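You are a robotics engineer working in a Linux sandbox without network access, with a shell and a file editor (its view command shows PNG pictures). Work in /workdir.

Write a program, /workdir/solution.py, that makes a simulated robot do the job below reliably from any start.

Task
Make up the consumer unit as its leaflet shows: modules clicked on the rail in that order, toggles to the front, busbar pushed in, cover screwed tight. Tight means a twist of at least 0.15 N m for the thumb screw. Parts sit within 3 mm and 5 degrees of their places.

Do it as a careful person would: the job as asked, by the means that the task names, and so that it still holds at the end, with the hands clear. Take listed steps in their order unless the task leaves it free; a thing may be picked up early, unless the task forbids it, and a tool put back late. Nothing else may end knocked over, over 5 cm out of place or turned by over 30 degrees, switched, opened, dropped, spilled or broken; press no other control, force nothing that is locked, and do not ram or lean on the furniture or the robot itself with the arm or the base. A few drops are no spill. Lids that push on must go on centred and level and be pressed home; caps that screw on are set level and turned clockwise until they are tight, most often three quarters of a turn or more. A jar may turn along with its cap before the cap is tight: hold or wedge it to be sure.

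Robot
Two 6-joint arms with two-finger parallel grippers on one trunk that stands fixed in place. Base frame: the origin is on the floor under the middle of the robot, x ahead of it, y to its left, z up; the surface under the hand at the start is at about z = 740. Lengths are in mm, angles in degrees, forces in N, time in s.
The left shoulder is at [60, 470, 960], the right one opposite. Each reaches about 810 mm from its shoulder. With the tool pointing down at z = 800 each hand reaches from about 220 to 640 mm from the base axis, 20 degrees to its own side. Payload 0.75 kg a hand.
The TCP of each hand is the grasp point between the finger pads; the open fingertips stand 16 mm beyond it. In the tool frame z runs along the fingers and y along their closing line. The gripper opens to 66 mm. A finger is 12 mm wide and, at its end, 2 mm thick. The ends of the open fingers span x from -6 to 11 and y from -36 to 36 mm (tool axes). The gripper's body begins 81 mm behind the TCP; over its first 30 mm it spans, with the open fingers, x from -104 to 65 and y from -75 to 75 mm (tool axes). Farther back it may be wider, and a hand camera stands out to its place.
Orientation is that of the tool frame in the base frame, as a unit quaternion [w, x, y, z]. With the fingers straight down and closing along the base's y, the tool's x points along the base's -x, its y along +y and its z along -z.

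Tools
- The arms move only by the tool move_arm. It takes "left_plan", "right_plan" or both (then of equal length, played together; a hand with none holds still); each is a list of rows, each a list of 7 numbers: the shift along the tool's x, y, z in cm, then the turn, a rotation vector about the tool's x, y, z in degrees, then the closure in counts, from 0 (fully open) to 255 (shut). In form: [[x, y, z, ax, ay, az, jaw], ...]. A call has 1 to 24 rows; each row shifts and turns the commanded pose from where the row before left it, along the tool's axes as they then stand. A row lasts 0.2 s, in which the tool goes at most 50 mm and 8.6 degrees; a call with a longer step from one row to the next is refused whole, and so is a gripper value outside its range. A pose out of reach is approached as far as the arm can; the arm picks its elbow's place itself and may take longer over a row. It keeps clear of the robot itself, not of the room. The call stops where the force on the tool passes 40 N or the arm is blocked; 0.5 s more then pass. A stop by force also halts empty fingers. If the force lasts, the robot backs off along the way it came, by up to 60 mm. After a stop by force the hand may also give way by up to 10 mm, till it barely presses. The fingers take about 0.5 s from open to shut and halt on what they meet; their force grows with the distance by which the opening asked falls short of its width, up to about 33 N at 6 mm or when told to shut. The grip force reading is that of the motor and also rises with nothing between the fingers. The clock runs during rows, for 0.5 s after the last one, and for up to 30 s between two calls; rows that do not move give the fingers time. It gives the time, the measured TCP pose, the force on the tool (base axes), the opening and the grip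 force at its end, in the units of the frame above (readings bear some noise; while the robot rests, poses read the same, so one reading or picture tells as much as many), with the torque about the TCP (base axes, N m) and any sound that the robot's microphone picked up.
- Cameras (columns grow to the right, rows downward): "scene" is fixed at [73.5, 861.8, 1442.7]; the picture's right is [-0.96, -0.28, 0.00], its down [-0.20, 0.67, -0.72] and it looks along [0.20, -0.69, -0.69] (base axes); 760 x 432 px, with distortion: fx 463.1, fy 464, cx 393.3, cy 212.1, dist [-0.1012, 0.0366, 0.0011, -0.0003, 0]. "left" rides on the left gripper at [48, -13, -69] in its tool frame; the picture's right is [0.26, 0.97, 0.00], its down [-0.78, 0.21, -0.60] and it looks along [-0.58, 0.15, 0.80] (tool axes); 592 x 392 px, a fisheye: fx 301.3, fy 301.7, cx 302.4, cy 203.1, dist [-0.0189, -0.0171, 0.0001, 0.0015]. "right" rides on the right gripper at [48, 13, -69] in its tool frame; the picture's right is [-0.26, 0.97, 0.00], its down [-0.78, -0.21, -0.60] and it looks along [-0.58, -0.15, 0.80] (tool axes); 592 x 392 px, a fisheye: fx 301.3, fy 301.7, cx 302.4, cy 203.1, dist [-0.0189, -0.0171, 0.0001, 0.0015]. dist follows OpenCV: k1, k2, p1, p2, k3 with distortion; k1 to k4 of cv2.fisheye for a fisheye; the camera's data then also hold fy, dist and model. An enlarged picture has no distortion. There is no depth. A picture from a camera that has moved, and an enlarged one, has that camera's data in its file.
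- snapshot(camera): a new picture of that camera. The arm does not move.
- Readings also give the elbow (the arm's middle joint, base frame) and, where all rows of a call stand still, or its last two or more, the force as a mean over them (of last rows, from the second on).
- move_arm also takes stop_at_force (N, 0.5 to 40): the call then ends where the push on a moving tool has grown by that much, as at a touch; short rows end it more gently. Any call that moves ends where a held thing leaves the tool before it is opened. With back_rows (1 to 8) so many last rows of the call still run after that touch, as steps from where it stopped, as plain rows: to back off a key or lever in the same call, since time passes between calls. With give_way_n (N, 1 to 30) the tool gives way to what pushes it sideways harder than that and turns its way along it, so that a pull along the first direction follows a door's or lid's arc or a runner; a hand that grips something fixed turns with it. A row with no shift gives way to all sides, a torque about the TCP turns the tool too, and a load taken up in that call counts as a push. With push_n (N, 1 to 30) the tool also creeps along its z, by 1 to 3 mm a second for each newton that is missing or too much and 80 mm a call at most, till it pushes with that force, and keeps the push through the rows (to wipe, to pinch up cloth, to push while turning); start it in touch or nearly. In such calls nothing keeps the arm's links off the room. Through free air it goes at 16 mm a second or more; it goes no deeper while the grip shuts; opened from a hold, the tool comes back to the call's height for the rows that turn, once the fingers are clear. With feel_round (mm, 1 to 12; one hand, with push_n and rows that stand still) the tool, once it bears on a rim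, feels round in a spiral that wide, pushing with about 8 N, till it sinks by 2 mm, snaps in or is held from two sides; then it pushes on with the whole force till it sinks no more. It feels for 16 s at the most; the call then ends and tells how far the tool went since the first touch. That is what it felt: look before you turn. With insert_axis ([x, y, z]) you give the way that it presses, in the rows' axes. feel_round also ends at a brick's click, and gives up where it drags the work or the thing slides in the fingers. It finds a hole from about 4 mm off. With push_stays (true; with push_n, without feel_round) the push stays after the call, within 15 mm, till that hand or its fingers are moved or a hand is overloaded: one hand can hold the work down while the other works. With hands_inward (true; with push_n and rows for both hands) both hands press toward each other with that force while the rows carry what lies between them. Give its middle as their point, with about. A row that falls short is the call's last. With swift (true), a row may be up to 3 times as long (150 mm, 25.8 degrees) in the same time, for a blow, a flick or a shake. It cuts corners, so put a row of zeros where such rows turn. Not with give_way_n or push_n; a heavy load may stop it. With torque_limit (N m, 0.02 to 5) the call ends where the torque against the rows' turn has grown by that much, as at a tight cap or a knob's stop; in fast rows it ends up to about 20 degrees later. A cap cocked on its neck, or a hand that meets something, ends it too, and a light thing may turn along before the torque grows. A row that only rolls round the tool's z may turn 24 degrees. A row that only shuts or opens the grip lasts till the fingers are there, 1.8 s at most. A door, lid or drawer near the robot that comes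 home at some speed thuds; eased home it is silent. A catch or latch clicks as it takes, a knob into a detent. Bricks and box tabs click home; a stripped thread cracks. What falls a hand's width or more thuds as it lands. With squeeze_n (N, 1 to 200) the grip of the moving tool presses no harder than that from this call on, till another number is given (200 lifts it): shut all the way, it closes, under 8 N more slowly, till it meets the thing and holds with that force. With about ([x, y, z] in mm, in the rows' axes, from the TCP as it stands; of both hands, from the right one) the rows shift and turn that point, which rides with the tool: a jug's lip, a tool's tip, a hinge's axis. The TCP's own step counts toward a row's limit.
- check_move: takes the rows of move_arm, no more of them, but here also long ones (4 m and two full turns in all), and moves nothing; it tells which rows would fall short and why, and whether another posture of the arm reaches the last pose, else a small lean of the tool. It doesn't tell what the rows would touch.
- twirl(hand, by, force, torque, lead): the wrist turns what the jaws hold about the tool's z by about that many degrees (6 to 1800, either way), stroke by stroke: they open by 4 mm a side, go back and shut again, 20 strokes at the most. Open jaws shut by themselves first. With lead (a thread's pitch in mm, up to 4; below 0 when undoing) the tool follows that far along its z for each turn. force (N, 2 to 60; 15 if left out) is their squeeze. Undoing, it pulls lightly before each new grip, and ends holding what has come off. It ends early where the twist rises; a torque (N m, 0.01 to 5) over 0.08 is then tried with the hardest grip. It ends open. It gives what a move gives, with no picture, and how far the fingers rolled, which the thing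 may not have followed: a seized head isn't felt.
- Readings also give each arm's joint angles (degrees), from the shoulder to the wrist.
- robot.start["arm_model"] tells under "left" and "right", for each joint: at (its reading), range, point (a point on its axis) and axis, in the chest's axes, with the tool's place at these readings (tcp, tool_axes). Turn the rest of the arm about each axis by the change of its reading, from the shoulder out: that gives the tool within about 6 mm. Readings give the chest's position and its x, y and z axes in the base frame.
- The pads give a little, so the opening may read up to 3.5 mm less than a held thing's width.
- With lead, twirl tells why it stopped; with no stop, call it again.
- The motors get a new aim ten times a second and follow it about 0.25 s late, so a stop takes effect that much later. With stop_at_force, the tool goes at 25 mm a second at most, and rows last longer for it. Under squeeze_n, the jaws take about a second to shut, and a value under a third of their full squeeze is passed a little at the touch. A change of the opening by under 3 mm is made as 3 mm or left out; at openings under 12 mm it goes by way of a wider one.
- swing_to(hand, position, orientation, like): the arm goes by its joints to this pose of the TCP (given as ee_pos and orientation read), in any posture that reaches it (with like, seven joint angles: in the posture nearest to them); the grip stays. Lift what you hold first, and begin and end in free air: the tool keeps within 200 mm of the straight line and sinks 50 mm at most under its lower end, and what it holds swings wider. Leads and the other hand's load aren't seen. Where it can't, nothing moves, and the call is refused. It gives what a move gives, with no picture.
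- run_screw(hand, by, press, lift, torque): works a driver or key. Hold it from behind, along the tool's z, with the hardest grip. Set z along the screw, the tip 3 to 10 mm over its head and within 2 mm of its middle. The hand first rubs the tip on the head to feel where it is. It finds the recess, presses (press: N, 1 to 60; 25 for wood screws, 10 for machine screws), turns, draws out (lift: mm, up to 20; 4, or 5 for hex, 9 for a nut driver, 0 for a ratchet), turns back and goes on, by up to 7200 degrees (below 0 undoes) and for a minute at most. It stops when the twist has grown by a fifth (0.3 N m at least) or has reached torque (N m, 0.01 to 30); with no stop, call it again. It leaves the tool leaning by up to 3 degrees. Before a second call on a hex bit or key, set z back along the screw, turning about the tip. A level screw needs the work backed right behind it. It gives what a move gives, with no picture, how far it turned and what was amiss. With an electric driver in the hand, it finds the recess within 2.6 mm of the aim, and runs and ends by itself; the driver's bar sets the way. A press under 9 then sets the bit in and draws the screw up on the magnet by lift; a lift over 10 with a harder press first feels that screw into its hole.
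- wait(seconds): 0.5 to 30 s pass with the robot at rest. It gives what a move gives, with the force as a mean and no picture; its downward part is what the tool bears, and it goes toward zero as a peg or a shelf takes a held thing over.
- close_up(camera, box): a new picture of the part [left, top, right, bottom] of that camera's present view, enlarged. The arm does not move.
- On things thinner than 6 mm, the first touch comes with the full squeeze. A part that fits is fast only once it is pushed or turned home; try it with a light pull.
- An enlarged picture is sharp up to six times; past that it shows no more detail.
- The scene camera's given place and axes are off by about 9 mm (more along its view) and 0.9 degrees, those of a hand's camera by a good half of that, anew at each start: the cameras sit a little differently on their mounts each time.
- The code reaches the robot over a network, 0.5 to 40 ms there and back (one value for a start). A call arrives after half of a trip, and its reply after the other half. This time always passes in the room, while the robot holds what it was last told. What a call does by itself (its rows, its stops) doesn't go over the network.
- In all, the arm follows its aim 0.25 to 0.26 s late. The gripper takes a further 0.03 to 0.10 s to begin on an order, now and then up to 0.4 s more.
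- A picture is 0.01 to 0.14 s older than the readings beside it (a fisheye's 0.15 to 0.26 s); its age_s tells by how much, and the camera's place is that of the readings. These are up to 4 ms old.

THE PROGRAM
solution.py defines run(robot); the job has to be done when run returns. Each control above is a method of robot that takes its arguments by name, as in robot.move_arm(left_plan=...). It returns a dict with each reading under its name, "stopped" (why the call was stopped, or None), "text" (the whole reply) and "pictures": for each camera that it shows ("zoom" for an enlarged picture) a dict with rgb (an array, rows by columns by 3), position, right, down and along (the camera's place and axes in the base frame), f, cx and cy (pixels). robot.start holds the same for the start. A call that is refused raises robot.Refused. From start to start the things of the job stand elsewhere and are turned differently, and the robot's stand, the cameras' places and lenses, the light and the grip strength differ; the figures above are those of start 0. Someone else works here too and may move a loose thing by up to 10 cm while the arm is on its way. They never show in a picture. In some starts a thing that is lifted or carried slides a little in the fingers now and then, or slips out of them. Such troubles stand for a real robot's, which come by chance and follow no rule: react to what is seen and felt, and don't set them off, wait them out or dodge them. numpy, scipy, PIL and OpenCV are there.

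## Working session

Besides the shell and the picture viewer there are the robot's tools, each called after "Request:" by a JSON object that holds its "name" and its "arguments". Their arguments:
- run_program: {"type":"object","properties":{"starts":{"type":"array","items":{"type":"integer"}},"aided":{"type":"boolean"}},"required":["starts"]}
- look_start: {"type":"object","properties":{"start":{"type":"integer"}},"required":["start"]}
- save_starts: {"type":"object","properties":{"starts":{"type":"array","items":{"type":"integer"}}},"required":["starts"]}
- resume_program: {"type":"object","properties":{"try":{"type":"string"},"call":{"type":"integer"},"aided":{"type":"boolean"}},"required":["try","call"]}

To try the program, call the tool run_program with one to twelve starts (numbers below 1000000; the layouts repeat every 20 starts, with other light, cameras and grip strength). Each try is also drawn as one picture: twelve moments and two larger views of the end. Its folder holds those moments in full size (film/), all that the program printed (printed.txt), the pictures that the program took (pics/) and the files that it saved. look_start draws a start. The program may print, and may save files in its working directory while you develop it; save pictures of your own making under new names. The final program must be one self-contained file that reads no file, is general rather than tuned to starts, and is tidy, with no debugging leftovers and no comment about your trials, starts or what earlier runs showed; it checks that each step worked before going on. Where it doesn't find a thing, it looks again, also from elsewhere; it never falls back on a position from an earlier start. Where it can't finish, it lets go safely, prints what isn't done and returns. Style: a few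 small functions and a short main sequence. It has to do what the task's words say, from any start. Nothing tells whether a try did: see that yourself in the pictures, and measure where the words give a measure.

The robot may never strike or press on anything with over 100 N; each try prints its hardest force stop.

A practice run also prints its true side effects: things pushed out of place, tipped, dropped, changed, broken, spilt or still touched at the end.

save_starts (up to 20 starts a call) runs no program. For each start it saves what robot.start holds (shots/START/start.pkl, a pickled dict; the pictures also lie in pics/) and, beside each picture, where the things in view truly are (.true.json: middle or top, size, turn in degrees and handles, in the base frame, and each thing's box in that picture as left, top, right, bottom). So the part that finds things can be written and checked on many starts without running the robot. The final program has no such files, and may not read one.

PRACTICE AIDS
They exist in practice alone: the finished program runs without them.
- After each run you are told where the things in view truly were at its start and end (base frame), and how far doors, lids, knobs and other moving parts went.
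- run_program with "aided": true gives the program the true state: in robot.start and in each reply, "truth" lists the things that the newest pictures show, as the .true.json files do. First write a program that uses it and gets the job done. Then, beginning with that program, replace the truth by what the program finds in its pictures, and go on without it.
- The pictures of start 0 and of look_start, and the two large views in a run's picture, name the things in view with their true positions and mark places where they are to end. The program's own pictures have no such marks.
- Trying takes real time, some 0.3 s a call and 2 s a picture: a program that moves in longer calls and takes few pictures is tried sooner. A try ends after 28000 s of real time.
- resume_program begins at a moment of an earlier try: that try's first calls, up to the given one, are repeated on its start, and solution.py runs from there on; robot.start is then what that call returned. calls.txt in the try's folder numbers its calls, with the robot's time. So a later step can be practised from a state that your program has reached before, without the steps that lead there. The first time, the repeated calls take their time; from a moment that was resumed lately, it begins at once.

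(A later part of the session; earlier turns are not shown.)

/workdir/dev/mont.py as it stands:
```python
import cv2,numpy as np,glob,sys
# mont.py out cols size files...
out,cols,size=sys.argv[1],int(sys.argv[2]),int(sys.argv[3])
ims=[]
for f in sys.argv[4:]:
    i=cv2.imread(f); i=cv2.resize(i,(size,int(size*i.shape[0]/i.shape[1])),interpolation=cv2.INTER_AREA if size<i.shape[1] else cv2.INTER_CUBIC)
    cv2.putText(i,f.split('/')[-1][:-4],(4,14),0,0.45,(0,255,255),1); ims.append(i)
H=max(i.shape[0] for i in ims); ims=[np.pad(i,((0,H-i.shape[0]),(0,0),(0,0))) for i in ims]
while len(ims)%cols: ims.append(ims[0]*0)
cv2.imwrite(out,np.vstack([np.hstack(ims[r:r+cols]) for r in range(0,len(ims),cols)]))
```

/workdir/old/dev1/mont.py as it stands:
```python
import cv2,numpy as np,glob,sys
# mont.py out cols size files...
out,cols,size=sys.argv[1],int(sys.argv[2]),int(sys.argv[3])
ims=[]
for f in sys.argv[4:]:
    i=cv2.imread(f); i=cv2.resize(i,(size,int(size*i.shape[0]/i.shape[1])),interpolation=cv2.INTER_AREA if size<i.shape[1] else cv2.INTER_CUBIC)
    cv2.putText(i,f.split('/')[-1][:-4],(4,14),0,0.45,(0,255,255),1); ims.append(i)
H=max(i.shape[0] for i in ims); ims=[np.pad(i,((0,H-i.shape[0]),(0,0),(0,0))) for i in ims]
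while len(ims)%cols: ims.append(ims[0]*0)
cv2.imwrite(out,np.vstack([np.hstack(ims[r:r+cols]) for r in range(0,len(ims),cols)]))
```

```bash
cd /workdir; for s in 30 33; do echo "=== $s"; grep -nE "STEP|TROUBLE|TAKE|ROOM|put down|CHECK|found" runs/035_start$s/dev.log | cut -c1-200 | head -90; done
```

```text
=== 30
8:STEP 0 find the parts
16:found unit 8 3 0.92 [327.36 136.05 747.99  -0.     0.   -90.21]
17:found cover 8 3 0.93 [339.52 420.18 747.99  -0.    -0.   -90.34]
18:found black 8 3 0.86 [ 243.96 -273.92  765.69 -112.54   26.5   -26.5 ]
19:found red 8 3 0.81 [432.92 -52.65 747.99  -0.    -0.   -90.08]
20:found green 8 3 0.84 [ 431.23 -112.74  747.99   -0.      0.    -90.39]
21:found blue 8 3 0.80 [ 430.99 -162.48  747.99   -0.      0.    -90.1 ]
22:found blank 8 3 0.92 [ 430.71 -212.12  747.99    0.     -0.    -90.28]
23:found busbar 8 3 0.89 [471.51 188.58 747.99   0.    -0.   -67.77]
24:found screw 8 3 0.91 [470.03  59.8  749.99   0.     0.    -7.86]
25:found screw 8 3 0.91 [469.75   7.61 749.99   0.     0.   -19.61]
26:found green 8 15 0.80 [ 296.34 -162.48  747.99   -0.     -0.    -90.31]
27:found yellow 8 15 0.77 [297.73 -42.46 747.99  -0.    -0.   -90.29]
28:found yellow 8 15 0.77 [ 430.65 -256.86  747.99   -0.     -0.    -90.43]
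29:found blue 8 15 0.76 [ 296.92 -212.2   747.99   -0.     -0.    -89.94]
30:CHECKPOINT 1 call 50
31:STEP 1 click the red module on
32:TAKE red left [432.92 -52.65 747.99  -0.    -0.   -90.08] tool z [-0.   -0.37 -0.93] (44.8, 62, 1, False) t 73.0
37: put down [-220.  107.    0.   -0.    0.  -90.] 10.330763509798976
40:TAKE red left [463.9  355.45 747.99  -0.     0.   179.73] tool z [ 0. -0. -1.] (44.8, 62, 0, True) t 131.2
72:CHECKPOINT 2 call 104
73:STEP 2 click the black module on
74:ROOM blue right [ 296.92 -212.2   747.99   -0.     -0.    -89.94] tool z [ 0. -0. -1.] (44.8, 62, 0, True)
79: put down [ 180. -123.    0.   -0.    0.  -90.] 11.784616119021605
82:TAKE black right [ 243.96 -273.92  765.69 -112.54   26.5   -26.5 ] tool z [-0.57  0.   -0.82] (44.8, 62, 2, False) t 222.5
87: put down [480. -93.  -9.  -0.   0. 120.] 36.20836308880085
88:TROUBLE the right arm was stopped: stopped in row 10 (right hand): the force on the tool passed its limit at 46 N (the readings are from after the stop); the commanded pose is now the measured one 
89: put down [480. -93.  -9.  -0.   0. 120.] 2.0015367133389903
90:TROUBLE the right arm was stopped: stopped in row 8 (right hand): the force on the tool passed its limit at 58 N (the readings are from after the stop); the commanded pose is now the measured one 2
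91: put down [480. -93.  -9.  -0.   0. 120.] 2.0015367133389903
92:TROUBLE the right arm was stopped: stopped in row 8 (right hand): the force on the tool passed its limit at 57 N (the readings are from after the stop); the commanded pose is now the measured one 2
93: put down [480. -93.  -9.  -0.   0. 120.] 2.0015367133389903
94:TROUBLE the right arm was stopped: stopped in row 8 (right hand): the force on the tool passed its limit at 46 N (the readings are from after the stop); the commanded pose is now the measured one 2
95: put down [480. -93.  -9.  -0.   0. 120.] 2.0015367133389903
96:TROUBLE the right arm was stopped: stopped in row 8 (right hand): the force on the tool passed its limit at 48 N (the readings are from after the stop); the commanded pose is now the measured one 2
97: put down [480. -93.  -9.  -0.   0. 120.] 2.0015367133389903
98:TROUBLE the right arm was stopped: stopped in row 8 (right hand): the force on the tool passed its limit at 53 N (the readings are from after the stop); the commanded pose is now the measured one 2
99: put down [480. -93.  -9.  -0.   0. 120.] 2.0015367133389903
100:TROUBLE the right arm was stopped: stopped in row 8 (right hand): the force on the tool passed its limit at 48 N (the readings are from after the stop); the commanded pose is now the measured one 
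102: put down [480. -93.  -9.  -0.   0. 120.] 2.0015367133389903
=== 33
8:STEP 0 find the parts
16:found unit 8 3 0.95 [308.75 271.21 749.88   0.    -0.   -91.4 ]
17:found cover 8 3 0.95 [356.85 553.1  749.88   0.    -0.    76.53]
18:found black 8 3 0.90 [272.88  31.98 749.88   0.    -0.   -91.17]
19:found red 8 3 0.80 [ 297.18 -196.68  758.58  -32.29 -119.07   70.76]
20:found blue 8 3 0.87 [268.82 -78.17 749.88   0.    -0.   -91.83]
21:found green 8 3 0.86 [271.03 -27.92 749.88  -0.    -0.   -91.5 ]
22:found yellow 8 3 0.86 [274.44  92.08 749.88   0.    -0.   -91.19]
23:found green 8 3 0.84 [407.85  18.94 749.88  -0.    -0.   -91.9 ]
24:found blue 8 3 0.84 [406.72 -31.26 749.88   0.    -0.   -91.75]
25:found yellow 8 3 0.82 [ 402.57 -127.18  749.88    0.     -0.    -91.77]
26:found blank 8 3 0.91 [403.96 -82.09 749.88   0.    -0.   -91.4 ]
27:found busbar 8 3 0.85 [454.49 298.16 749.88   0.     0.   -91.04]
28:found screw 8 3 0.89 [451.8  192.78 751.88   0.     0.   108.2 ]
29:found screw 8 3 0.89 [450.19 141.08 751.88   0.     0.    -1.62]
30:CHECKPOINT 1 call 50
31:STEP 1 click the red module on
32:TAKE red right [ 297.18 -196.68  758.58  -32.29 -119.07   70.76] tool z [-0. -0. -1.] (44.8, 62, 5, False) t 78.8
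37: put down [536.   -53.     8.7    1.13 -89.99   1.44] 29.378895409883555
40:TAKE red left [ 271.82 -264.36  758.58  -87.85   22.15 -116.83] tool z [-0.02 -0.74 -0.67] (44.8, 62, 1.5, False) t 122.4
42:TROUBLE the left arm was stopped: stopped in row 10 (left hand): the force on the tool passed its limit at 40 N (the readings are from after the stop); the commanded pose is now the measured one 13
43:TAKE red right [ 273.12 -266.31  757.48   -4.73  124.4    95.19] tool z [-0.01 -0.58 -0.82] (44.8, 62, 2, False) t 141.3
45:TROUBLE the right arm was stopped: stopped in row 2 (right hand): the force on the tool passed its limit at 40 N (the readings are from after the stop); the commanded pose is now the measured one 1
46:found unit 8 3 0.94 [308.08 271.66 749.88  -0.     0.   -91.34]
47:found cover 8 3 0.90 [356.37 552.71 749.88  -0.    -0.    76.47]
48:found black 8 3 0.91 [272.31  31.52 749.88   0.    -0.   -91.71]
49:found red 8 3 0.82 [ 272.19 -264.73  758.58  -85.44  -34.32  -44.71]
50:found green 8 3 0.89 [406.61  17.99 749.88  -0.     0.   -91.61]
51:found blue 8 3 0.89 [405.33 -32.55 749.88  -0.    -0.   -91.58]
52:found yellow 8 3 0.85 [274.    92.46 749.88   0.    -0.   -91.4 ]
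53:found green 8 3 0.84 [271.14 -28.33 749.88  -0.    -0.   -91.82]
54:found yellow 8 3 0.83 [ 402.39 -127.11  749.88   -0.     -0.    -91.87]
55:found blank 8 3 0.95 [403.37 -82.26 749.88  -0.    -0.   -91.87]
56:found busbar 8 3 0.93 [454.93 298.24 750.56  -0.02  -5.01 -91.37]
57:found screw 8 3 0.89 [ 450.07  138.81  751.88   -0.      0.   -177.35]
58:found screw 8 3 0.87 [451.97 192.65 751.88   0.    -0.    14.72]
59:TAKE red left [ 272.19 -264.73  758.58  -85.44  -34.32  -44.71] tool z [-0.02 -0.74 -0.67] (44.8, 62, 1.5, False) t 281.7
64: put down [-360. -113.    0.    0.    0.   60.] 12.04960126464478
67:TAKE red left [232.7  631.55 749.88  -0.     0.   -31.53] tool z [-0. -0. -1.] (44.8, 62, 0, True) t 341.3
85:CHECKPOINT 2 call 179
86:STEP 2 click the black module on
87:TAKE black left [272.31  31.52 749.88   0.    -0.   -91.71] tool z [ 0.  0. -1.] (44.8, 62, 0, True) t 382.1
119:CHECKPOINT 3 call 215
120:STEP 3 click the blue module on
121:TAKE blue right [405.33 -32.55 749.88  -0.    -0.   -91.58] tool z [ 0. -0. -1.] (44.8, 62, 0, True) t 436.4
126: put down [260.   7.   0.   0.  -0. -90.] 10.484050068494183
129:TAKE blue left [337.74   9.84 749.88   0.    -0.   178.64] tool z [ 0.  0. -1.] (44.8, 62, 0, True) t 474.4
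147:CHECKPOINT 4 call 261
148:STEP 4 click the yellow module on
149:TAKE yellow right [ 402.39 -127.11  749.88   -0.     -0.    -91.87] tool z [ 0. -0. -1.] (44.8, 62, 0, True) t 518.9
154: put down [260.   7.   0.   0.  -0. -90.] 10.48985329046483
157:TAKE yellow left [340.11  10.98 749.88   0.    -0.   178.41] tool z [ 0.  0. -1.] (44.8, 62, 0, True) t 558.0
189:CHECKPOINT 5 call 317
190:STEP 5 click the blue module on
191:TROUBLE no blue part was found 620.5
192:found unit 8 3 0.92 [308.34 270.19 749.88  -0.    -0.   -91.4 ]
193:found cover 8 3 0.94 [357.03 552.42 749.88  -0.    -0.    76.53]
194:found yellow 8 3 0.86 [273.87  92.05 749.88   0.    -0.   -91.39]
195:found green 8 3 0.84 [270.91 -28.45 749.88   0.    -0.   -91.49]
196:found green 8 3 0.82 [407.37  18.   749.88  -0.     0.   -91.58]
197:found blank 8 3 0.87 [404.57 -82.98 749.88  -0.     0.   -91.48]
198:found busbar 8 3 0.91 [453.63 298.55 749.88   0.     0.   -90.77]
199:found screw 8 3 0.91 [450.64 193.12 751.88   0.     0.   -34.97]
200:found screw 8 3 0.86 [ 451.93  140.58  751.88    0.     -0.   -179.65]
201:found blue 8 15 0.77 [270.15 -74.05 763.77  64.06 -79.5  162.52]
202:TAKE blue right [270.15 -74.05 763.77  64.06 -79.5  162.52] tool z [-0.08  0.6  -0.8 ] (44.8, 62, 2, False) t 647.0
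204:TROUBLE the blue part is not where it was 672.0
205:found unit 8 3 0.90 [308.38 271.11 749.88  -0.     0.   -91.2 ]
206:found cover 8 3 0.92 [356.3  552.37 749.88  -0.    -0.    76.53]
207:found blue 8 3 0.95 [270.67 -73.8  776.49   6.97 142.18  86.11]
208:found green 8 3 0.84 [407.31  18.08 749.88  -0.     0.   -91.58]
209:found yellow 8 3 0.84 [273.61  92.24 749.88   0.     0.   -91.34]
210:found green 8 3 0.84 [270.86 -28.19 749.88  -0.    -0.   -91.78]
211:found blank 8 3 0.93 [405.24 -81.9  749.88   0.    -0.   -91.63]
212:found busbar 8 3 0.94 [453.06 298.18 749.88  -0.     0.   -91.77]
213:found screw 8 3 0.92 [451.01 194.07 751.88   0.    -0.     2.15]
214:found screw 8 3 0.90 [450.92 141.   751.88   0.     0.    70.66]
215:TAKE blue right [270.67 -73.8  776.49   6.97 142.18  86.11] tool z [ 0.02  0.28 -0.96] (44.8, 62, 5, False) t 702.3
220: put down [ 538.    128.18   -0.3    78.38  -44.24 -118.89] 28.1220081999095
223:TAKE blue right [ 452.05 -272.21  749.58  -96.85  -19.17   54.24] tool z [ 0.63 -0.39 -0.67] (44.8, 62, 1.5, False) t 751.5
228: put down [ 340. -123.    0.    0.   -0.  -90.] 10.554850615468759
231:TAKE blue left [206.76 -64.82 749.88   0.     0.   178.19] tool z [-0.  0. -1.] (44.8, 62, 0, True) t 781.2
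248:CHECKPOINT 6 call 416
249:STEP 6 click the green module on
250:TAKE green left [407.31  18.08 749.88  -0.     0.   -91.58] tool z [-0. -0. -1.] (44.8, 62, 0, True) t 824.6
282:CHECKPOINT 7 call 452
283:STEP 7 click the yellow module on
284:TAKE yellow left [273.61  92.24 749.88   0.     0.   -91.34] tool z [-0.  0. -1.] (44.8, 62, 0, True) t 881.6
303:CHECKPOINT 8 call 476
304:STEP 8 click the green module on
```

```bash
cd /workdir; sed -n 82,90p runs/035_start30/dev.log | cut -c1-420; grep -n "stopped" runs/035_start30/calls.log | head -3 | cut -c1-500; ls runs/035_start30; ls runs/035_start30/film
```

```text
TAKE black right [ 243.96 -273.92  765.69 -112.54   26.5   -26.5 ] tool z [-0.57  0.   -0.82] (44.8, 62, 2, False) t 222.5
  refind black 0.77 [-1.33  2.92  0.48  0.06 -0.01 -0.46] 17
  settled [ 0.56 -0.3  -0.1   0.09 -0.15  0.12]
  held black 0.73 [-3.07 -0.23 -0.04 -0.07  0.17 -0.51] w 44.6 18
  grip vs plan [-2.37  0.83  2.69 -0.37 -0.04 -0.04]
 put down [480. -93.  -9.  -0.   0. 120.] 36.20836308880085
TROUBLE the right arm was stopped: stopped in row 10 (right hand): the force on the tool passed its limit at 46 N (the readings are from after the stop); the commanded pose is now the measured one 250.3
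 put down [480. -93.  -9.  -0.   0. 120.] 2.0015367133389903
TROUBLE the right arm was stopped: stopped in row 8 (right hand): the force on the tool passed its limit at 58 N (the readings are from after the stop); the commanded pose is now the measured one 255.1
95:132 250.3 move_arm {'right_plan': 10} [282.6, -329.2, 839.3] F [-0.3, 0.5, 4.1] M [0.81, -1.3, 0.16] w 44.6 32.8 {'stopped': 'stopped in row 10 (right hand): the force on the tool passed its limit at 46 N (the readings are from after the stop); the commanded pose is now the measured one'}
97:134 255.1 move_arm {'right_plan': 8} [284.4, -330.6, 839.9] F [-1.7, 0.7, 3.0] M [0.83, -1.61, 0.22] w 44.6 33.0 {'stopped': 'stopped in row 8 (right hand): the force on the tool passed its limit at 58 N (the readings are from after the stop); the commanded pose is now the measured one'}
99:136 259.9 move_arm {'right_plan': 8} [284.2, -330.1, 839.2] F [-0.1, 1.7, 3.1] M [0.99, -1.52, 0.22] w 44.6 33.2 {'stopped': 'stopped in row 8 (right hand): the force on the tool passed its limit at 57 N (the readings are from after the stop); the commanded pose is now the measured one'}
calls.log
calls.txt
ck_1.pkl
ck_2.pkl
dev.log
film
film.png
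kin.log
leaf.jpg
log0.pkl
ov
pics
printed.txt
solution.py
00_0s.png
01_19s.png
02_33s.png
03_55s.png
04_73s.png
05_112s.png
06_129s.png
07_156s.png
08_186s.png
09_229s.png
10_255s.png
11_286s.png
```

```bash
cd /workdir; sed -n 31,66p runs/035_start33/dev.log | cut -c1-330 | grep -v ^found; sed -n 300,400p runs/035_start33/dev.log | cut -c1-250 | grep -v ^found
```

```text
STEP 1 click the red module on
TAKE red right [ 297.18 -196.68  758.58  -32.29 -119.07   70.76] tool z [-0. -0. -1.] (44.8, 62, 5, False) t 78.8
  refind red 0.90 [ 0.26  4.31  1.23  9.58  0.39 -0.11] 1
  settled [-0.34 -0.03 -1.14 -0.01 -0.04 -0.13]
  held red 0.94 [-1.07  0.28  0.91  0.   -1.45  0.61] w 44.5 2
  grip vs plan [-1.53 -0.12 -0.8   0.62 -1.24  0.17]
 put down [536.   -53.     8.7    1.13 -89.99   1.44] 29.378895409883555
 above [-0.27  0.2   9.11  0.08  0.13  0.03] 115.2
 touch [-0.32  0.15  0.15  0.13  0.23  0.06] [0.8, 3.0, 8.0] 118.6
TAKE red left [ 271.82 -264.36  758.58  -87.85   22.15 -116.83] tool z [-0.02 -0.74 -0.67] (44.8, 62, 1.5, False) t 122.4
  refind red 0.88 [ 1.3  -1.96 -1.1  -0.13 -0.01  0.62] 3
TROUBLE the left arm was stopped: stopped in row 10 (left hand): the force on the tool passed its limit at 40 N (the readings are from after the stop); the commanded pose is now the measured one 137.7
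TAKE red right [ 273.12 -266.31  757.48   -4.73  124.4    95.19] tool z [-0.01 -0.58 -0.82] (44.8, 62, 2, False) t 141.3
  refind red 0.85 [-0.61 -1.19  0.74  0.02 -0.36 -0.23] 4
TROUBLE the right arm was stopped: stopped in row 2 (right hand): the force on the tool passed its limit at 40 N (the readings are from after the stop); the commanded pose is now the measured one 161.3
TAKE red left [ 272.19 -264.73  758.58  -85.44  -34.32  -44.71] tool z [-0.02 -0.74 -0.67] (44.8, 62, 1.5, False) t 281.7
  refind red 0.66 [ 1.48 -1.16 -1.17  0.   -0.01  0.45] 5
  settled [-0.54 -0.97  2.51 -0.08  0.06 -0.19]
  held red 0.71 [-0.88 -1.02 -1.05  0.1   1.35  0.63] w 44.5 6
  grip vs plan [-0.16 -0.    0.55  0.45 -1.37  0.44]
 put down [-360. -113.    0.    0.    0.   60.] 12.04960126464478
 above [ 2.7  -5.11  5.86 -0.87 -0.35 -0.14] 333.4
 touch [ 1.62 -4.14 -0.06 -0.67 -0.06 -0.1 ] [-6.7, -4.0, 6.6] 336.8
 press 8 [ 1.43 -0.01 -0.03  0.45 -0.49  0.  ] [2.8, -6.6, 11.6] 
 press 12 [ 1.28 -0.2  -0.88  0.53 -0.58 -0.  ] [-3.1, -0.6, 13.1] 
 press 16 [ 0.72 -0.1  -1.48  0.64 -0.54 -0.07] [3.5, -4.2, 15.2] snap
CHECKPOINT 8 call 476
STEP 8 click the green module on
TAKE green left [270.86 -28.19 749.88  -0.    -0.   -91.78] tool z [ 0. -0. -1.] (44.8, 62, 0, True) t 917.3
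  refind green 0.81 [ 0.68  0.67 -0.74 -0.07 -0.26  0.49] 84
  settled [ 0.04  0.23 -0.35 -0.05 -0.01 -0.3 ]
  held green 0.83 [ 0.43  0.16 -1.44 -0.03  0.14  0.08] w 44.1 85
  grip vs plan [-0.77  0.45 -1.98  0.13  0.17 -0.33]
  held green 0.86 [-0.03 -0.03  0.32 -0.01  0.11  0.07] w 44.1 86
  refind unit 0.93 [-0.25  0.28 -0.66 -0.02  0.   -0.03] 87
 off [ 7.73  1.38 88.81 -0.14 -0.55 -0.06]
  held green 0.84 [ 0.   -0.07 -0.32  0.04 -0.11 -0.03] w 44.1 88
  refind unit 0.90 [-0.13 -0.47  0.55 -0.04 -0.03  0.07] 89
 off [ 5.19  2.14 30.26  0.06 -0.58  0.13]
  held green 0.87 [-0.07  0.05  0.   -0.06 -0.05  0.  ] w 44.1 90
  refind unit 0.86 [0.42 0.1  0.05 0.01 0.05 0.05] 91
 off [ 0.36  1.74 11.75 -0.05  0.07 -0.18]
 touch [-0.19  1.13  6.92 -0.11  0.12 -0.29] [1.9, -0.3, 4.2] 942.4
 slid [ 1.67  1.68  4.04  0.76 -0.58  0.29] [3.6, -4.4, 8.8]
 press 8 [ 1.96  1.87  3.95  0.84 -0.66  0.29] [5.7, -6.8, 14.8] 
 press 12 [ 2.28  1.92  3.86  0.89 -0.77  0.24] [3.4, -4.0, 18.0] 
 press 16 [ 2.74  2.7   3.56  0.91 -1.11  0.22] [-0.6, -0.3, 18.8] 
 press 20 [ 2.7   2.74  3.55  0.75 -1.26  0.22] [-2.2, -0.7, 22.6] 
 press 24 [ 2.92  3.16  3.4   0.84 -1.36  0.28] [-2.8, 0.6, 26.8] 
 press 28 [ 3.22  4.26  3.4   0.99 -1.51  0.37] [0.3, -1.0, 30.3] 
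  held green 0.84 [-1.54  2.03 -1.08 -2.24 -1.52  0.14] w 44.5 92
  refind unit 0.89 [-0.96  1.15 -1.44  0.05  0.13 -0.03] 93
 off [ 1.68  8.09 32.18 -1.54  0.88 -0.02]
  held green 0.86 [-0.05  0.25 -0.12 -0.32 -0.12  0.06] w 44.5 94
  refind unit 0.86 [ 1.25 -0.87  1.49 -0.03 -0.1   0.12] 95
 off [ 1.36  1.75 13.36  0.18 -0.15 -0.37]
 touch [ 0.94  1.09  8.41  0.12 -0.05 -0.43] [1.5, -2.2, 5.1] 963.8
 slid [ 2.21  2.45  5.05  0.39 -1.06 -0.2 ] [5.9, -6.8, 9.4]
 press 8 [ 2.07  2.26  4.01  0.52 -1.2  -0.21] [5.3, -6.2, 15.1] 
 press 12 [ 2.11  2.55  4.04  0.79 -1.41 -0.17] [5.7, -7.1, 19.1] 
 press 16 [ 1.91  2.82  4.06  1.02 -1.51  0.18] [0.1, -1.5, 21.1] 
 press 20 [ 1.91  2.82  4.06  1.02 -1.51  0.26] [3.0, -3.2, 25.9] 
 press 24 [ 2.01  2.9   3.97  1.1  -1.6   0.34] [7.2, -5.8, 31.2] 
 press 28 [ 2.27  2.81  3.98  1.14 -1.72  0.28] [5.0, -4.9, 35.3] 
  held green 0.85 [-1.55 -0.11 -0.22  0.1  -1.71 -0.31] w 44.5 96
  refind unit 0.90 [-0.92  0.76 -1.32  0.04  0.01 -0.15] 97
 off [ 3.32  5.47 31.94  1.01  1.05  0.57]
  held green 0.87 [-0.02  0.01 -0.19 -0.05 -0.11 -0.02] w 44.5 98
  refind unit 0.88 [ 0.73 -1.22  1.33 -0.05 -0.11 -0.03] 99
 off [-0.28  2.23 11.49  0.12 -0.03  0.14]
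 touch [ 0.14  2.41  7.63  0.1  -0.1   0.13] [1.8, -2.7, 5.1] 983.4
 slid [ 0.84  0.06  0.25  0.17 -0.67 -0.05] [1.6, -4.0, 11.0]
 press 8 [ 0.71 -0.74 -1.11  0.19 -0.87 -0.08] [1.5, -2.2, 16.7] snap
CHECKPOINT 9 call 525
STEP 9 click the blank module on
TAKE blank right [405.24 -81.9  749.88   0.    -0.   -91.63] tool z [ 0.  0. -1.] (44.8, 62, 0, True) t 992.8
  refind blank 0.75 [-2.62 -0.59 -1.87  0.64  0.17 -0.35] 100
  settled [-0.29 -0.65 -0.24 -0.07  0.02  0.01]
  held blank 0.91 [-3.09 -0.32 -1.84  0.77  0.25  0.04] w 43.7 101
  grip vs plan [ 4.17  0.42 -2.45 -0.8   0.16  0.05]
 put down [240.  17.   0.   0.  -0. -90.] 10.506956955254685
 above [ 1.62  0.26  6.95  0.11 -0.35  0.17] 1021.0
 touch [-5.11  3.7   1.13  1.09  1.48  0.22] [4.9, 9.7, 4.1] 1024.4
TAKE blank left [353.32  35.17 749.88   0.    -0.   178.7 ] tool z [ 0.  0. -1.] (44.8, 62, 0, True) t 1028.9
  refind blank 0.83 [ 0.82  2.24 -0.87  0.18 -0.08  1.  ] 102
  settled [-0.73 -0.18  2.   -0.03  0.03 -0.06]
  held blank 0.84 [-0.26 -0.66 -2.39  0.51  0.53 -0.07] w 43.7 103
  grip vs plan [ 2.14  0.38 -0.73 -0.37  0.28 -0.12]
  held blank 0.92 [-0.21  0.06  1.16 -0.18 -0.56  0.01] w 43.7 104
  refind unit 0.90 [-0.5  -0.2  -0.67 -0.01  0.03 -0.09] 105
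 off [ 6.72  2.75 90.57  0.2   0.27  0.14]
  held blank 0.88 [-0.06 -0.14  0.26 -0.01  0.08 -0.08] w 43.7 106
  refind unit 0.89 [ 0.76  0.31  0.47 -0.02 -0.04  0.12] 107
 off [ 6.21  2.3  30.43  0.26 -0.3  -0.08]
  held blank 0.86 [ 0.02  0.04  0.07 -0.25  0.08 -0.2 ] w 43.7 108
  refind unit 0.87 [ 0.19  0.08  0.25  0.04 -0.01  0.01] 109
 off [-0.4   2.71 12.03 -0.26 -0.11  0.31]
 touch [-1.13  1.69  6.9  -0.42  0.    0.34] [1.7, -1.8, 5.8] 1060.2
 slid [ 0.34  0.96  3.63  0.15 -0.4   0.28] [5.1, -5.7, 7.4]
 press 8 [ 0.24  0.85  2.46  0.28 -0.53  0.28] [5.4, -5.0, 12.9] 
 press 12 [ 1.15  1.2   1.88  0.6  -0.87  0.27] [5.6, -6.0, 17.5] 
 press 16 [ 2.06  1.85  0.8   0.97 -1.31  0.13] [5.6, -5.4, 20.1] 
 press 20 [ 3.14  2.33  0.22  1.28 -1.64  0.07] [2.0, -1.4, 23.9] 
 press 24 [ 3.48  2.73 -1.04  1.63 -1.94  0.09] [5.2, -4.6, 28.9] 
 press 28 [ 3.75  2.24 -4.72  1.89 -2.23  0.02] [1.4, -3.1, 23.7] snap
CHECKPOINT 10 call 568
STEP 10 push the busbar in
TAKE busbar left [453.06 298.18 749.88  -0.     0.   -91.77] tool z [-0. -0. -1.] (13.5, 42, 0.0, True) t 1073.9
  refind busbar 0.72 [ 1.9  -1.34 -1.89  0.11 -0.56  0.5 ] 110
  settled [ 0.42  0.43  0.    0.1  -0.31  0.37]
TROUBLE the fingers missed the busbar part 1091.6
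TAKE busbar left [454.96 296.85 747.99   0.11  -0.56 -91.27] tool z [ 0.01  0.   -1.  ] (13.5, 42, 0.0, True) t 1095.6
  refind busbar 0.70 [-5.49 -0.07 -0.57  0.17  0.03 -0.25] 111
  settled [ 0.14 -0.2   0.26 -0.09 -0.28 -0.2 ]
  held busbar 0.83 [-0.9   0.89 -2.07 -1.8  -0.56 -0.01] w 12.9 112
  grip vs plan [-0.67 -0.46 -2.6  -1.6   0.52 -0.2 ]
  held busbar 0.85 [ 0.05 -0.1  -0.46  0.38  0.58 -0.1 ] w 12.9 113
  refind unit 0.79 [-0.23  0.1  -0.77  0.24  0.21 -0.2 ] 114
 off [-1.8   3.58 75.9   0.37  0.86  0.24]
  held busbar 0.81 [ 0.16 -0.15 -0.61  0.56  0.31  0.02] w 12.9 115
  refind unit 0.78 [ 0.59 -0.5   0.77  0.07  0.02  0.1 ] 116
 off [ 0.73 -0.23 35.34 -0.31 -0.05 -0.04]
  held busbar 0.86 [ 0.12  0.16  0.37 -0.76  0.47 -0.04] w 12.9 117
  refind unit 0.82 [ 0.05  0.06  0.11 -0.11 -0.07  0.26] 118
```

```bash
cd /workdir; python3 dev/mont.py tmp/m.jpg 2 760 runs/035_start30/film/09_229s.png runs/035_start30/film/10_255s.png runs/035_start33/film/0[1-2]*.png; sed -n 400,460p runs/035_start33/dev.log | cut -c1-200 | grep -v ^found
```

```text
  refind unit 0.82 [ 0.05  0.06  0.11 -0.11 -0.07  0.26] 118
 off [ 0.56 -0.65 11.98  0.41  0.47 -0.39]
 settled [0.43 0.   5.5  0.03 0.04 0.23] 1126.0
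 touch [ 2.14  1.72  4.62  0.48 -0.75  0.16] [2.4, -3.5, 2.4] 1128.5
  held busbar 0.85 [ 0.06  0.12  0.58 -0.14  0.86 -0.14] w 12.9 119
  refind unit 0.83 [-0.13 -0.51  0.07 -0.14 -0.1  -0.09] 120
 off [0.47 2.46 4.   0.51 0.39 0.42]
  refind unit 0.81 [-0.17  2.03 -1.02  0.24 -0.12  0.18] 121
  refind busbar 0.80 [15.53 -4.53  0.12  0.66 -1.38  0.97] 122
 bar [ 25.19 -34.06  35.     1.71   0.63   1.16] tip [ 19.22 -63.88  75.66] [0.8, -1.2, 5.8]
TROUBLE the busbar lies askew 1140.3
TROUBLE no way to grip the busbar part was found 1174.5
TROUBLE no way to grip the busbar part was found 1188.0
TROUBLE no way to grip the busbar part was found 1211.1
TROUBLE no way to grip the busbar part was found 1225.6
ROOM screw left [ 450.95  192.92  751.88    0.      0.   -115.94] tool z [ 0.31  0.64 -0.71] (22.6, 36, 3.0, True)
  refind screw 0.71 [ 0.83 -1.21  2.35  0.07 -0.28  0.75] 123
  settled [ 1.08  0.26  0.06 -0.14  0.17  0.22]
  held screw 0.66 [-1.46 -0.13 -0.21  0.03 -1.64 -0.02] w 21.4 124
  grip vs plan [-1.95 -0.04 -2.14  0.06 -1.44  0.42]
TROUBLE there is no room to put the screw part down 1281.9
FAILED push the busbar in
```

View /workdir/tmp/m.jpg

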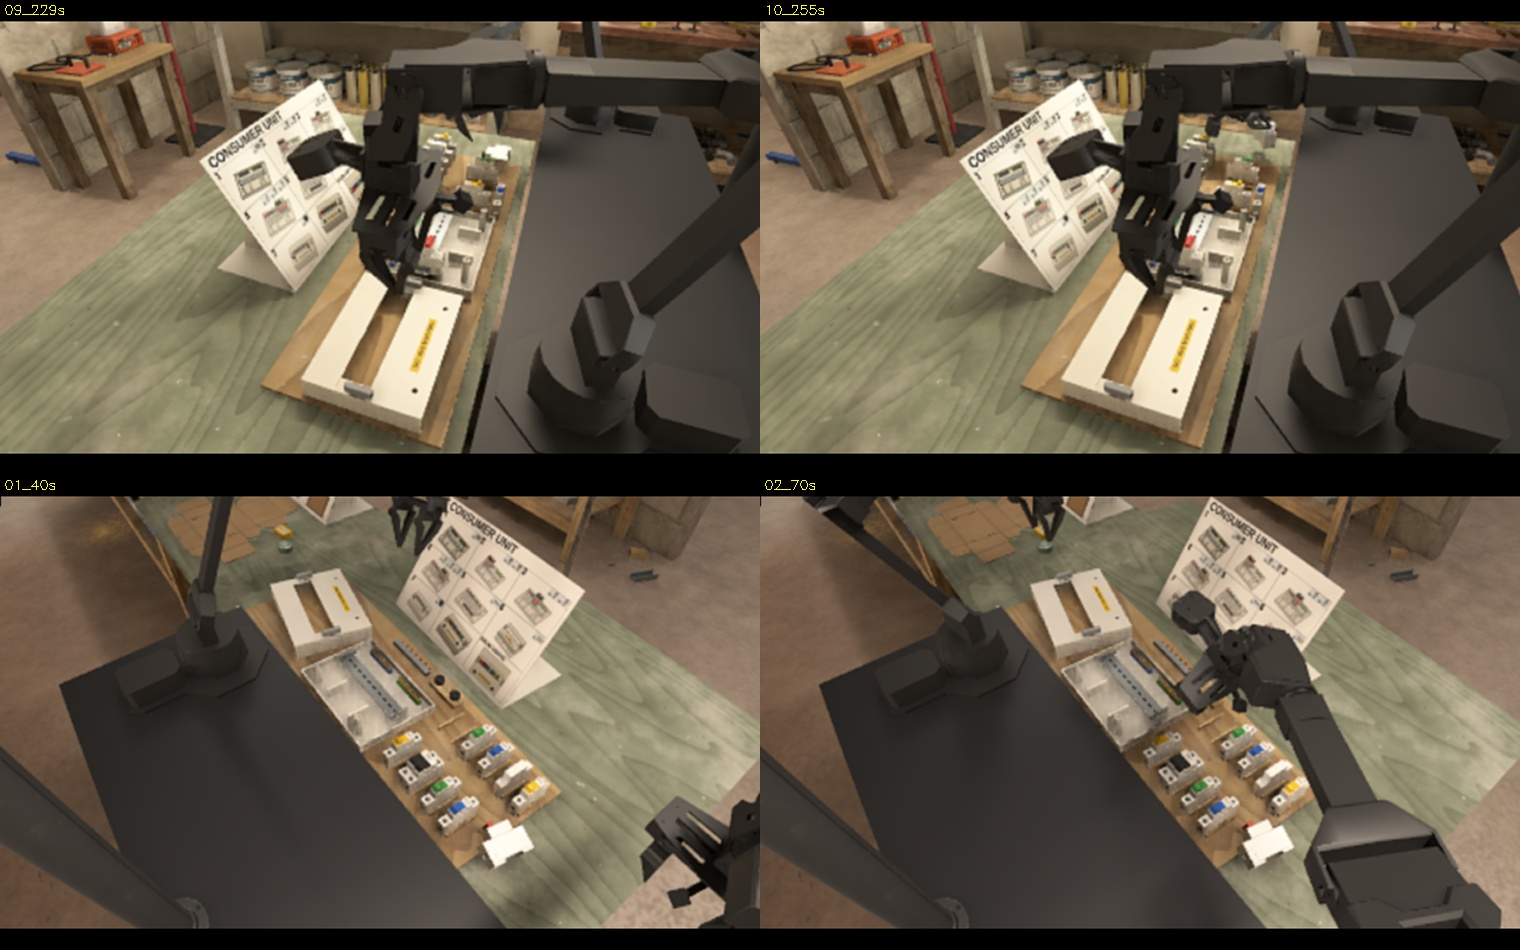

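```bash
cd /workdir; sed -n 84,100p runs/035_start30/calls.log | cut -c1-260; tail -12 runs/035_start30/kin.log | cut -c1-400; ls runs/035_start30/pics | tail -5; echo; grep -n -B6 "stopped" runs/035_start33/calls.log | cut -c1-220 | head -40
```

```text
119 219.8 move_arm {'right_plan': 2} [238.5, -34.3, 811.7] F [2.9, 7.7, -1.8] M [-0.29, 0.16, -0.01] w 44.3 33.2 
120 220.8 move_arm {'right_plan': 1} [238.7, -34.1, 811.7] F [3.7, 7.6, -2.1] M [-0.28, 0.17, -0.03] w 62.3 0.0 
121 222.5 move_arm {'right_plan': 6} [239.2, -31.7, 855.1] F [-0.1, -0.5, -7.6] M [0.25, -0.18, 0.03] w 62.3 0.0 
122 228.9 move_arm {'right_plan': 24} [313.6, -175.7, 874.4] F [3.6, 5.1, -3.8] M [0.16, -0.29, -0.03] w 62.3 0.0 
123 232.8 move_arm {'right_plan': 17} [359.4, -270.9, 846.5] F [4.1, 1.3, 4.9] M [-0.15, 0.22, 0.08] w 62.3 0.2 
125 235.5 move_arm {'right_plan': 8} [318.5, -270.9, 792.4] F [4.1, 1.5, 4.6] M [-0.14, 0.25, 0.14] w 62.3 0.1 
126 237.3 move_arm {'right_plan': 6} [310.6, -269.5, 777.6] F [3.6, 1.4, 5.2] M [-0.13, 0.27, 0.05] w 62.3 0.0 
127 238.2 move_arm {'right_plan': 2} [307.6, -270.6, 773.8] F [4.3, 1.3, 3.1] M [-0.13, 0.25, 0.1] w 62.3 0.0 
128 239.6 move_arm {'right_plan': 1} [307.3, -270.5, 773.6] F [4.8, 1.3, 5.9] M [-0.1, 0.15, 0.13] w 44.6 32.8 
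129 241.9 move_arm {'right_plan': 9} [305.7, -270.7, 873.1] F [-1.3, -0.8, -9.4] M [0.2, -0.36, -0.1] w 44.6 32.9 
131 247.8 move_arm {'right_plan': 24} [283.5, -326.2, 918.6] F [1.0, -0.6, 1.0] M [0.24, -0.29, -0.01] w 44.6 32.8 
132 250.3 move_arm {'right_plan': 10} [282.6, -329.2, 839.3] F [-0.3, 0.5, 4.1] M [0.81, -1.3, 0.16] w 44.6 32.8 {'stopped': 'stopped in row 10 (right hand): the force on the tool passed its limit at 46 N (the readings are from after the stop); the commanded p
133 252.8 move_arm {'right_plan': 10} [281.5, -329.9, 903.2] F [-2.3, -0.9, -10.3] M [0.2, -0.36, 0.04] w 44.6 32.7 
134 255.1 move_arm {'right_plan': 8} [284.4, -330.6, 839.9] F [-1.7, 0.7, 3.0] M [0.83, -1.61, 0.22] w 44.6 33.0 {'stopped': 'stopped in row 8 (right hand): the force on the tool passed its limit at 58 N (the readings are from after the stop); the commanded po
135 257.6 move_arm {'right_plan': 10} [284.2, -331.2, 903.2] F [-0.4, -1.0, -10.7] M [0.15, -0.35, 0.06] w 44.6 33.2 
136 259.9 move_arm {'right_plan': 8} [284.2, -330.1, 839.2] F [-0.1, 1.7, 3.1] M [0.99, -1.52, 0.22] w 44.6 33.2 {'stopped': 'stopped in row 8 (right hand): the force on the tool passed its limit at 57 N (the readings are from after the stop); the commanded po
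137 262.4 move_arm {'right_plan': 10} [284.1, -331.3, 903.1] F [-1.9, -2.0, -10.6] M [0.16, -0.37, 0.01] w 44.6 33.4 
right - 68.555 30.345 86.242 -2.027 62.805 67.607 28.823 29.008 92.512 12.416 87.563 -147.434 26.041 31.745 92.673 13.061 86.569 -161.07 25.931 32.209 92.993 13.156 86.449 -161.18 26.011 31.618 93.096 13.832 85.898 -162.034 -1.0 1.0 1.0 1.0 1.0 -1.0
right - 26.094 31.812 92.757 13.765 85.955 -161.865 26.788 31.799 95.796 13.814 83.219 -160.972 28.58 33.493 103.086 15.249 74.215 -162.161 28.69 33.997 103.406 15.359 74.095 -162.271 28.521 33.621 103.249 15.53 74.486 -162.298 1.0 1.0 1.0 1.0 -1.0 -1.0
right - 28.521 33.621 103.249 15.53 74.486 -162.298 28.555 33.628 103.388 15.521 74.17 -162.291 29.243 34.398 105.228 15.883 71.171 -162.642 29.353 34.912 105.548 15.993 71.051 -162.752 29.371 34.572 105.17 15.932 71.016 -162.778 1.0 1.0 1.0 1.0 -1.0 -1.0
right - 29.371 34.572 105.17 15.932 71.016 -162.778 29.443 34.697 105.824 16.086 70.279 -162.794 29.443 34.697 105.824 16.086 70.279 -162.794 29.553 35.214 106.144 16.196 70.159 -162.904 29.443 34.742 105.94 16.063 70.099 -163.006 1.0 1.0 1.0 1.0 -1.0 -1.0
right black 29.428 34.724 106.039 16.174 69.989 -163.109 29.418 27.657 105.62 15.509 77.129 -160.711 29.443 21.592 103.693 15.168 84.868 -158.291 29.545 20.364 103.373 15.081 84.988 -158.181 29.545 22.094 104.055 15.231 84.745 -158.138 1.0 -1.0 -1.0 -1.0 1.0 1.0
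right black 32.076 32.738 103.56 0.356 95.306 -1.261 32.026 27.724 102.875 0.43 100.882 -1.149 32.026 24.373 101.846 0.462 105.261 -1.015 32.076 23.402 101.526 0.56 105.381 -0.905 31.991 24.822 102.326 0.478 104.837 -0.821 -0.693 -1.0 -1.0 1.0 1.0 1.0
right black 31.821 32.8 103.316 0.076 95.551 -1.93 31.871 27.833 102.628 0.147 101.085 -1.747 31.871 24.512 101.604 0.173 105.428 -1.637 31.821 23.539 101.284 0.28 105.548 -1.564 31.617 25.164 101.831 0.237 105.152 -1.055 -1.0 -1.0 -1.0 1.0 1.0 1.0
right black 31.919 32.777 103.405 0.099 95.286 -1.842 31.869 27.751 102.708 0.17 100.887 -1.654 31.869 24.394 101.665 0.197 105.286 -1.541 31.919 23.42 101.345 0.303 105.406 -1.47 31.654 25.176 101.856 0.177 105.149 -0.725 -1.0 -1.0 -1.0 0.563 1.0 1.0
right black 31.886 32.938 103.162 0.262 95.843 -1.73 31.836 28.009 102.492 0.235 101.32 -1.539 31.836 24.711 101.491 0.263 105.617 -1.424 31.886 23.737 101.171 0.363 105.737 -1.353 31.71 25.173 101.622 0.38 105.458 -1.15 -1.0 -1.0 -1.0 1.0 1.0 1.0
right black 31.849 32.774 103.455 0.229 95.333 -1.56 31.799 27.761 102.766 0.302 100.914 -1.36 31.799 24.411 101.733 0.331 105.295 -1.238 31.849 23.439 101.413 0.43 105.415 -1.128 31.77 24.901 102.115 0.222 105.151 -0.741 -0.566 -1.0 -1.0 -1.0 1.0 1.0
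right black 32.064 32.974 103.088 0.263 95.66 -1.515 32.014 28.006 102.409 0.295 101.186 -1.318 32.014 24.684 101.39 0.325 105.524 -1.196 32.064 23.707 101.07 0.424 105.644 -1.086 31.843 25.258 101.613 0.13 105.45 -1.087 -1.0 -1.0 -1.0 -1.0 1.0 1.0
left - -13.772 -25.234 116.947 -0.0 86.806 -13.152 52.584 15.102 70.394 -1.307 92.923 52.916 56.574 29.869 46.882 -1.361 101.864 56.862 56.684 30.152 46.562 -1.448 101.984 56.972 56.687 30.612 46.163 -2.542 102.283 56.632 1.0 1.0 -1.0 -1.0 1.0 1.0
137_zoom.png
149_zoom.json
149_zoom.png
156_zoom.json
156_zoom.png

37-63 119.5 move_arm {'right_plan': 2} [268.6, -214.0, 778.0] F [1.9, 0.6, -1.5] M [0.02, -0.16, 0.03] w 44.5 33.0 
38-64 120.5 move_arm {'right_plan': 1} [268.5, -213.9, 778.1] F [-1.2, -2.4, -2.4] M [0.2, -0.19, 0.04] w 62.4 0.2 
39-65 122.4 move_arm {'right_plan': 7} [266.1, -213.4, 853.0] F [-0.7, -2.0, -10.0] M [0.29, -0.15, -0.01] w 62.4 0.1 
40-66 128.7 move_arm {'right_plan': 24} [271.8, -381.3, 1046.6] F [0.7, 1.7, -8.7] M [0.13, -0.25, 0.02] w 62.4 0.0 
41-67 129.4 move_arm {'right_plan': 1} [271.9, -381.3, 1046.9] F [1.0, 0.4, -8.2] M [0.15, -0.25, 0.05] w 62.4 0.0 
42-68 134.6 move_arm {'left_plan': 23} [272.6, -104.3, 837.5] F [-4.4, 10.1, 5.3] M [0.09, 0.17, -0.26] w 62.0 0.2 
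43:70 137.7 move_arm {'left_plan': 10} [271.4, -181.1, 793.8] F [6.3, -9.9, 2.6] M [0.99, 0.19, -0.24] w 62.0 0.0 {'stopped': 'stopped in row 10 (left hand): the force on the tool passed its limit at 40 N (the readings a
--
48-75 153.1 move_arm {'right_plan': 24} [272.1, -159.6, 853.9] F [0.8, 2.0, 4.7] M [-0.24, 0.23, -0.07] w 62.4 0.1 
49-76 153.8 move_arm {'right_plan': 1} [272.1, -159.5, 852.7] F [1.0, 0.5, 4.8] M [-0.22, 0.19, -0.09] w 62.4 0.1 
50-78 156.7 move_arm {'right_plan': 8} [267.8, -205.5, 790.7] F [2.1, 5.6, 5.4] M [-0.22, 0.18, -0.13] w 62.4 0.0 
51-79 158.4 move_arm {'right_plan': 6} [270.3, -212.1, 782.6] F [-1.9, 4.7, 15.6] M [1.67, -0.34, 0.39] w 62.4 0.1 
52-80 159.3 move_arm {'right_plan': 2} [271.0, -212.9, 780.2] F [0.6, 10.9, 28.4] M [3.19, -0.51, 0.42] w 62.4 0.0 
53-81 160.3 move_arm {'right_plan': 2} [270.9, -214.5, 780.5] F [-7.1, 2.0, 33.5] M [3.23, -0.83, 0.71] w 62.4 0.0 
54:82 161.3 move_arm {'right_plan': 2} [270.5, -214.9, 781.0] F [-1.2, 0.0, 3.9] M [1.12, -0.22, 0.22] w 62.4 0.1 {'stopped': 'stopped in row 2 (right hand): the force on the tool passed its limit at 40 N (the readings a
```

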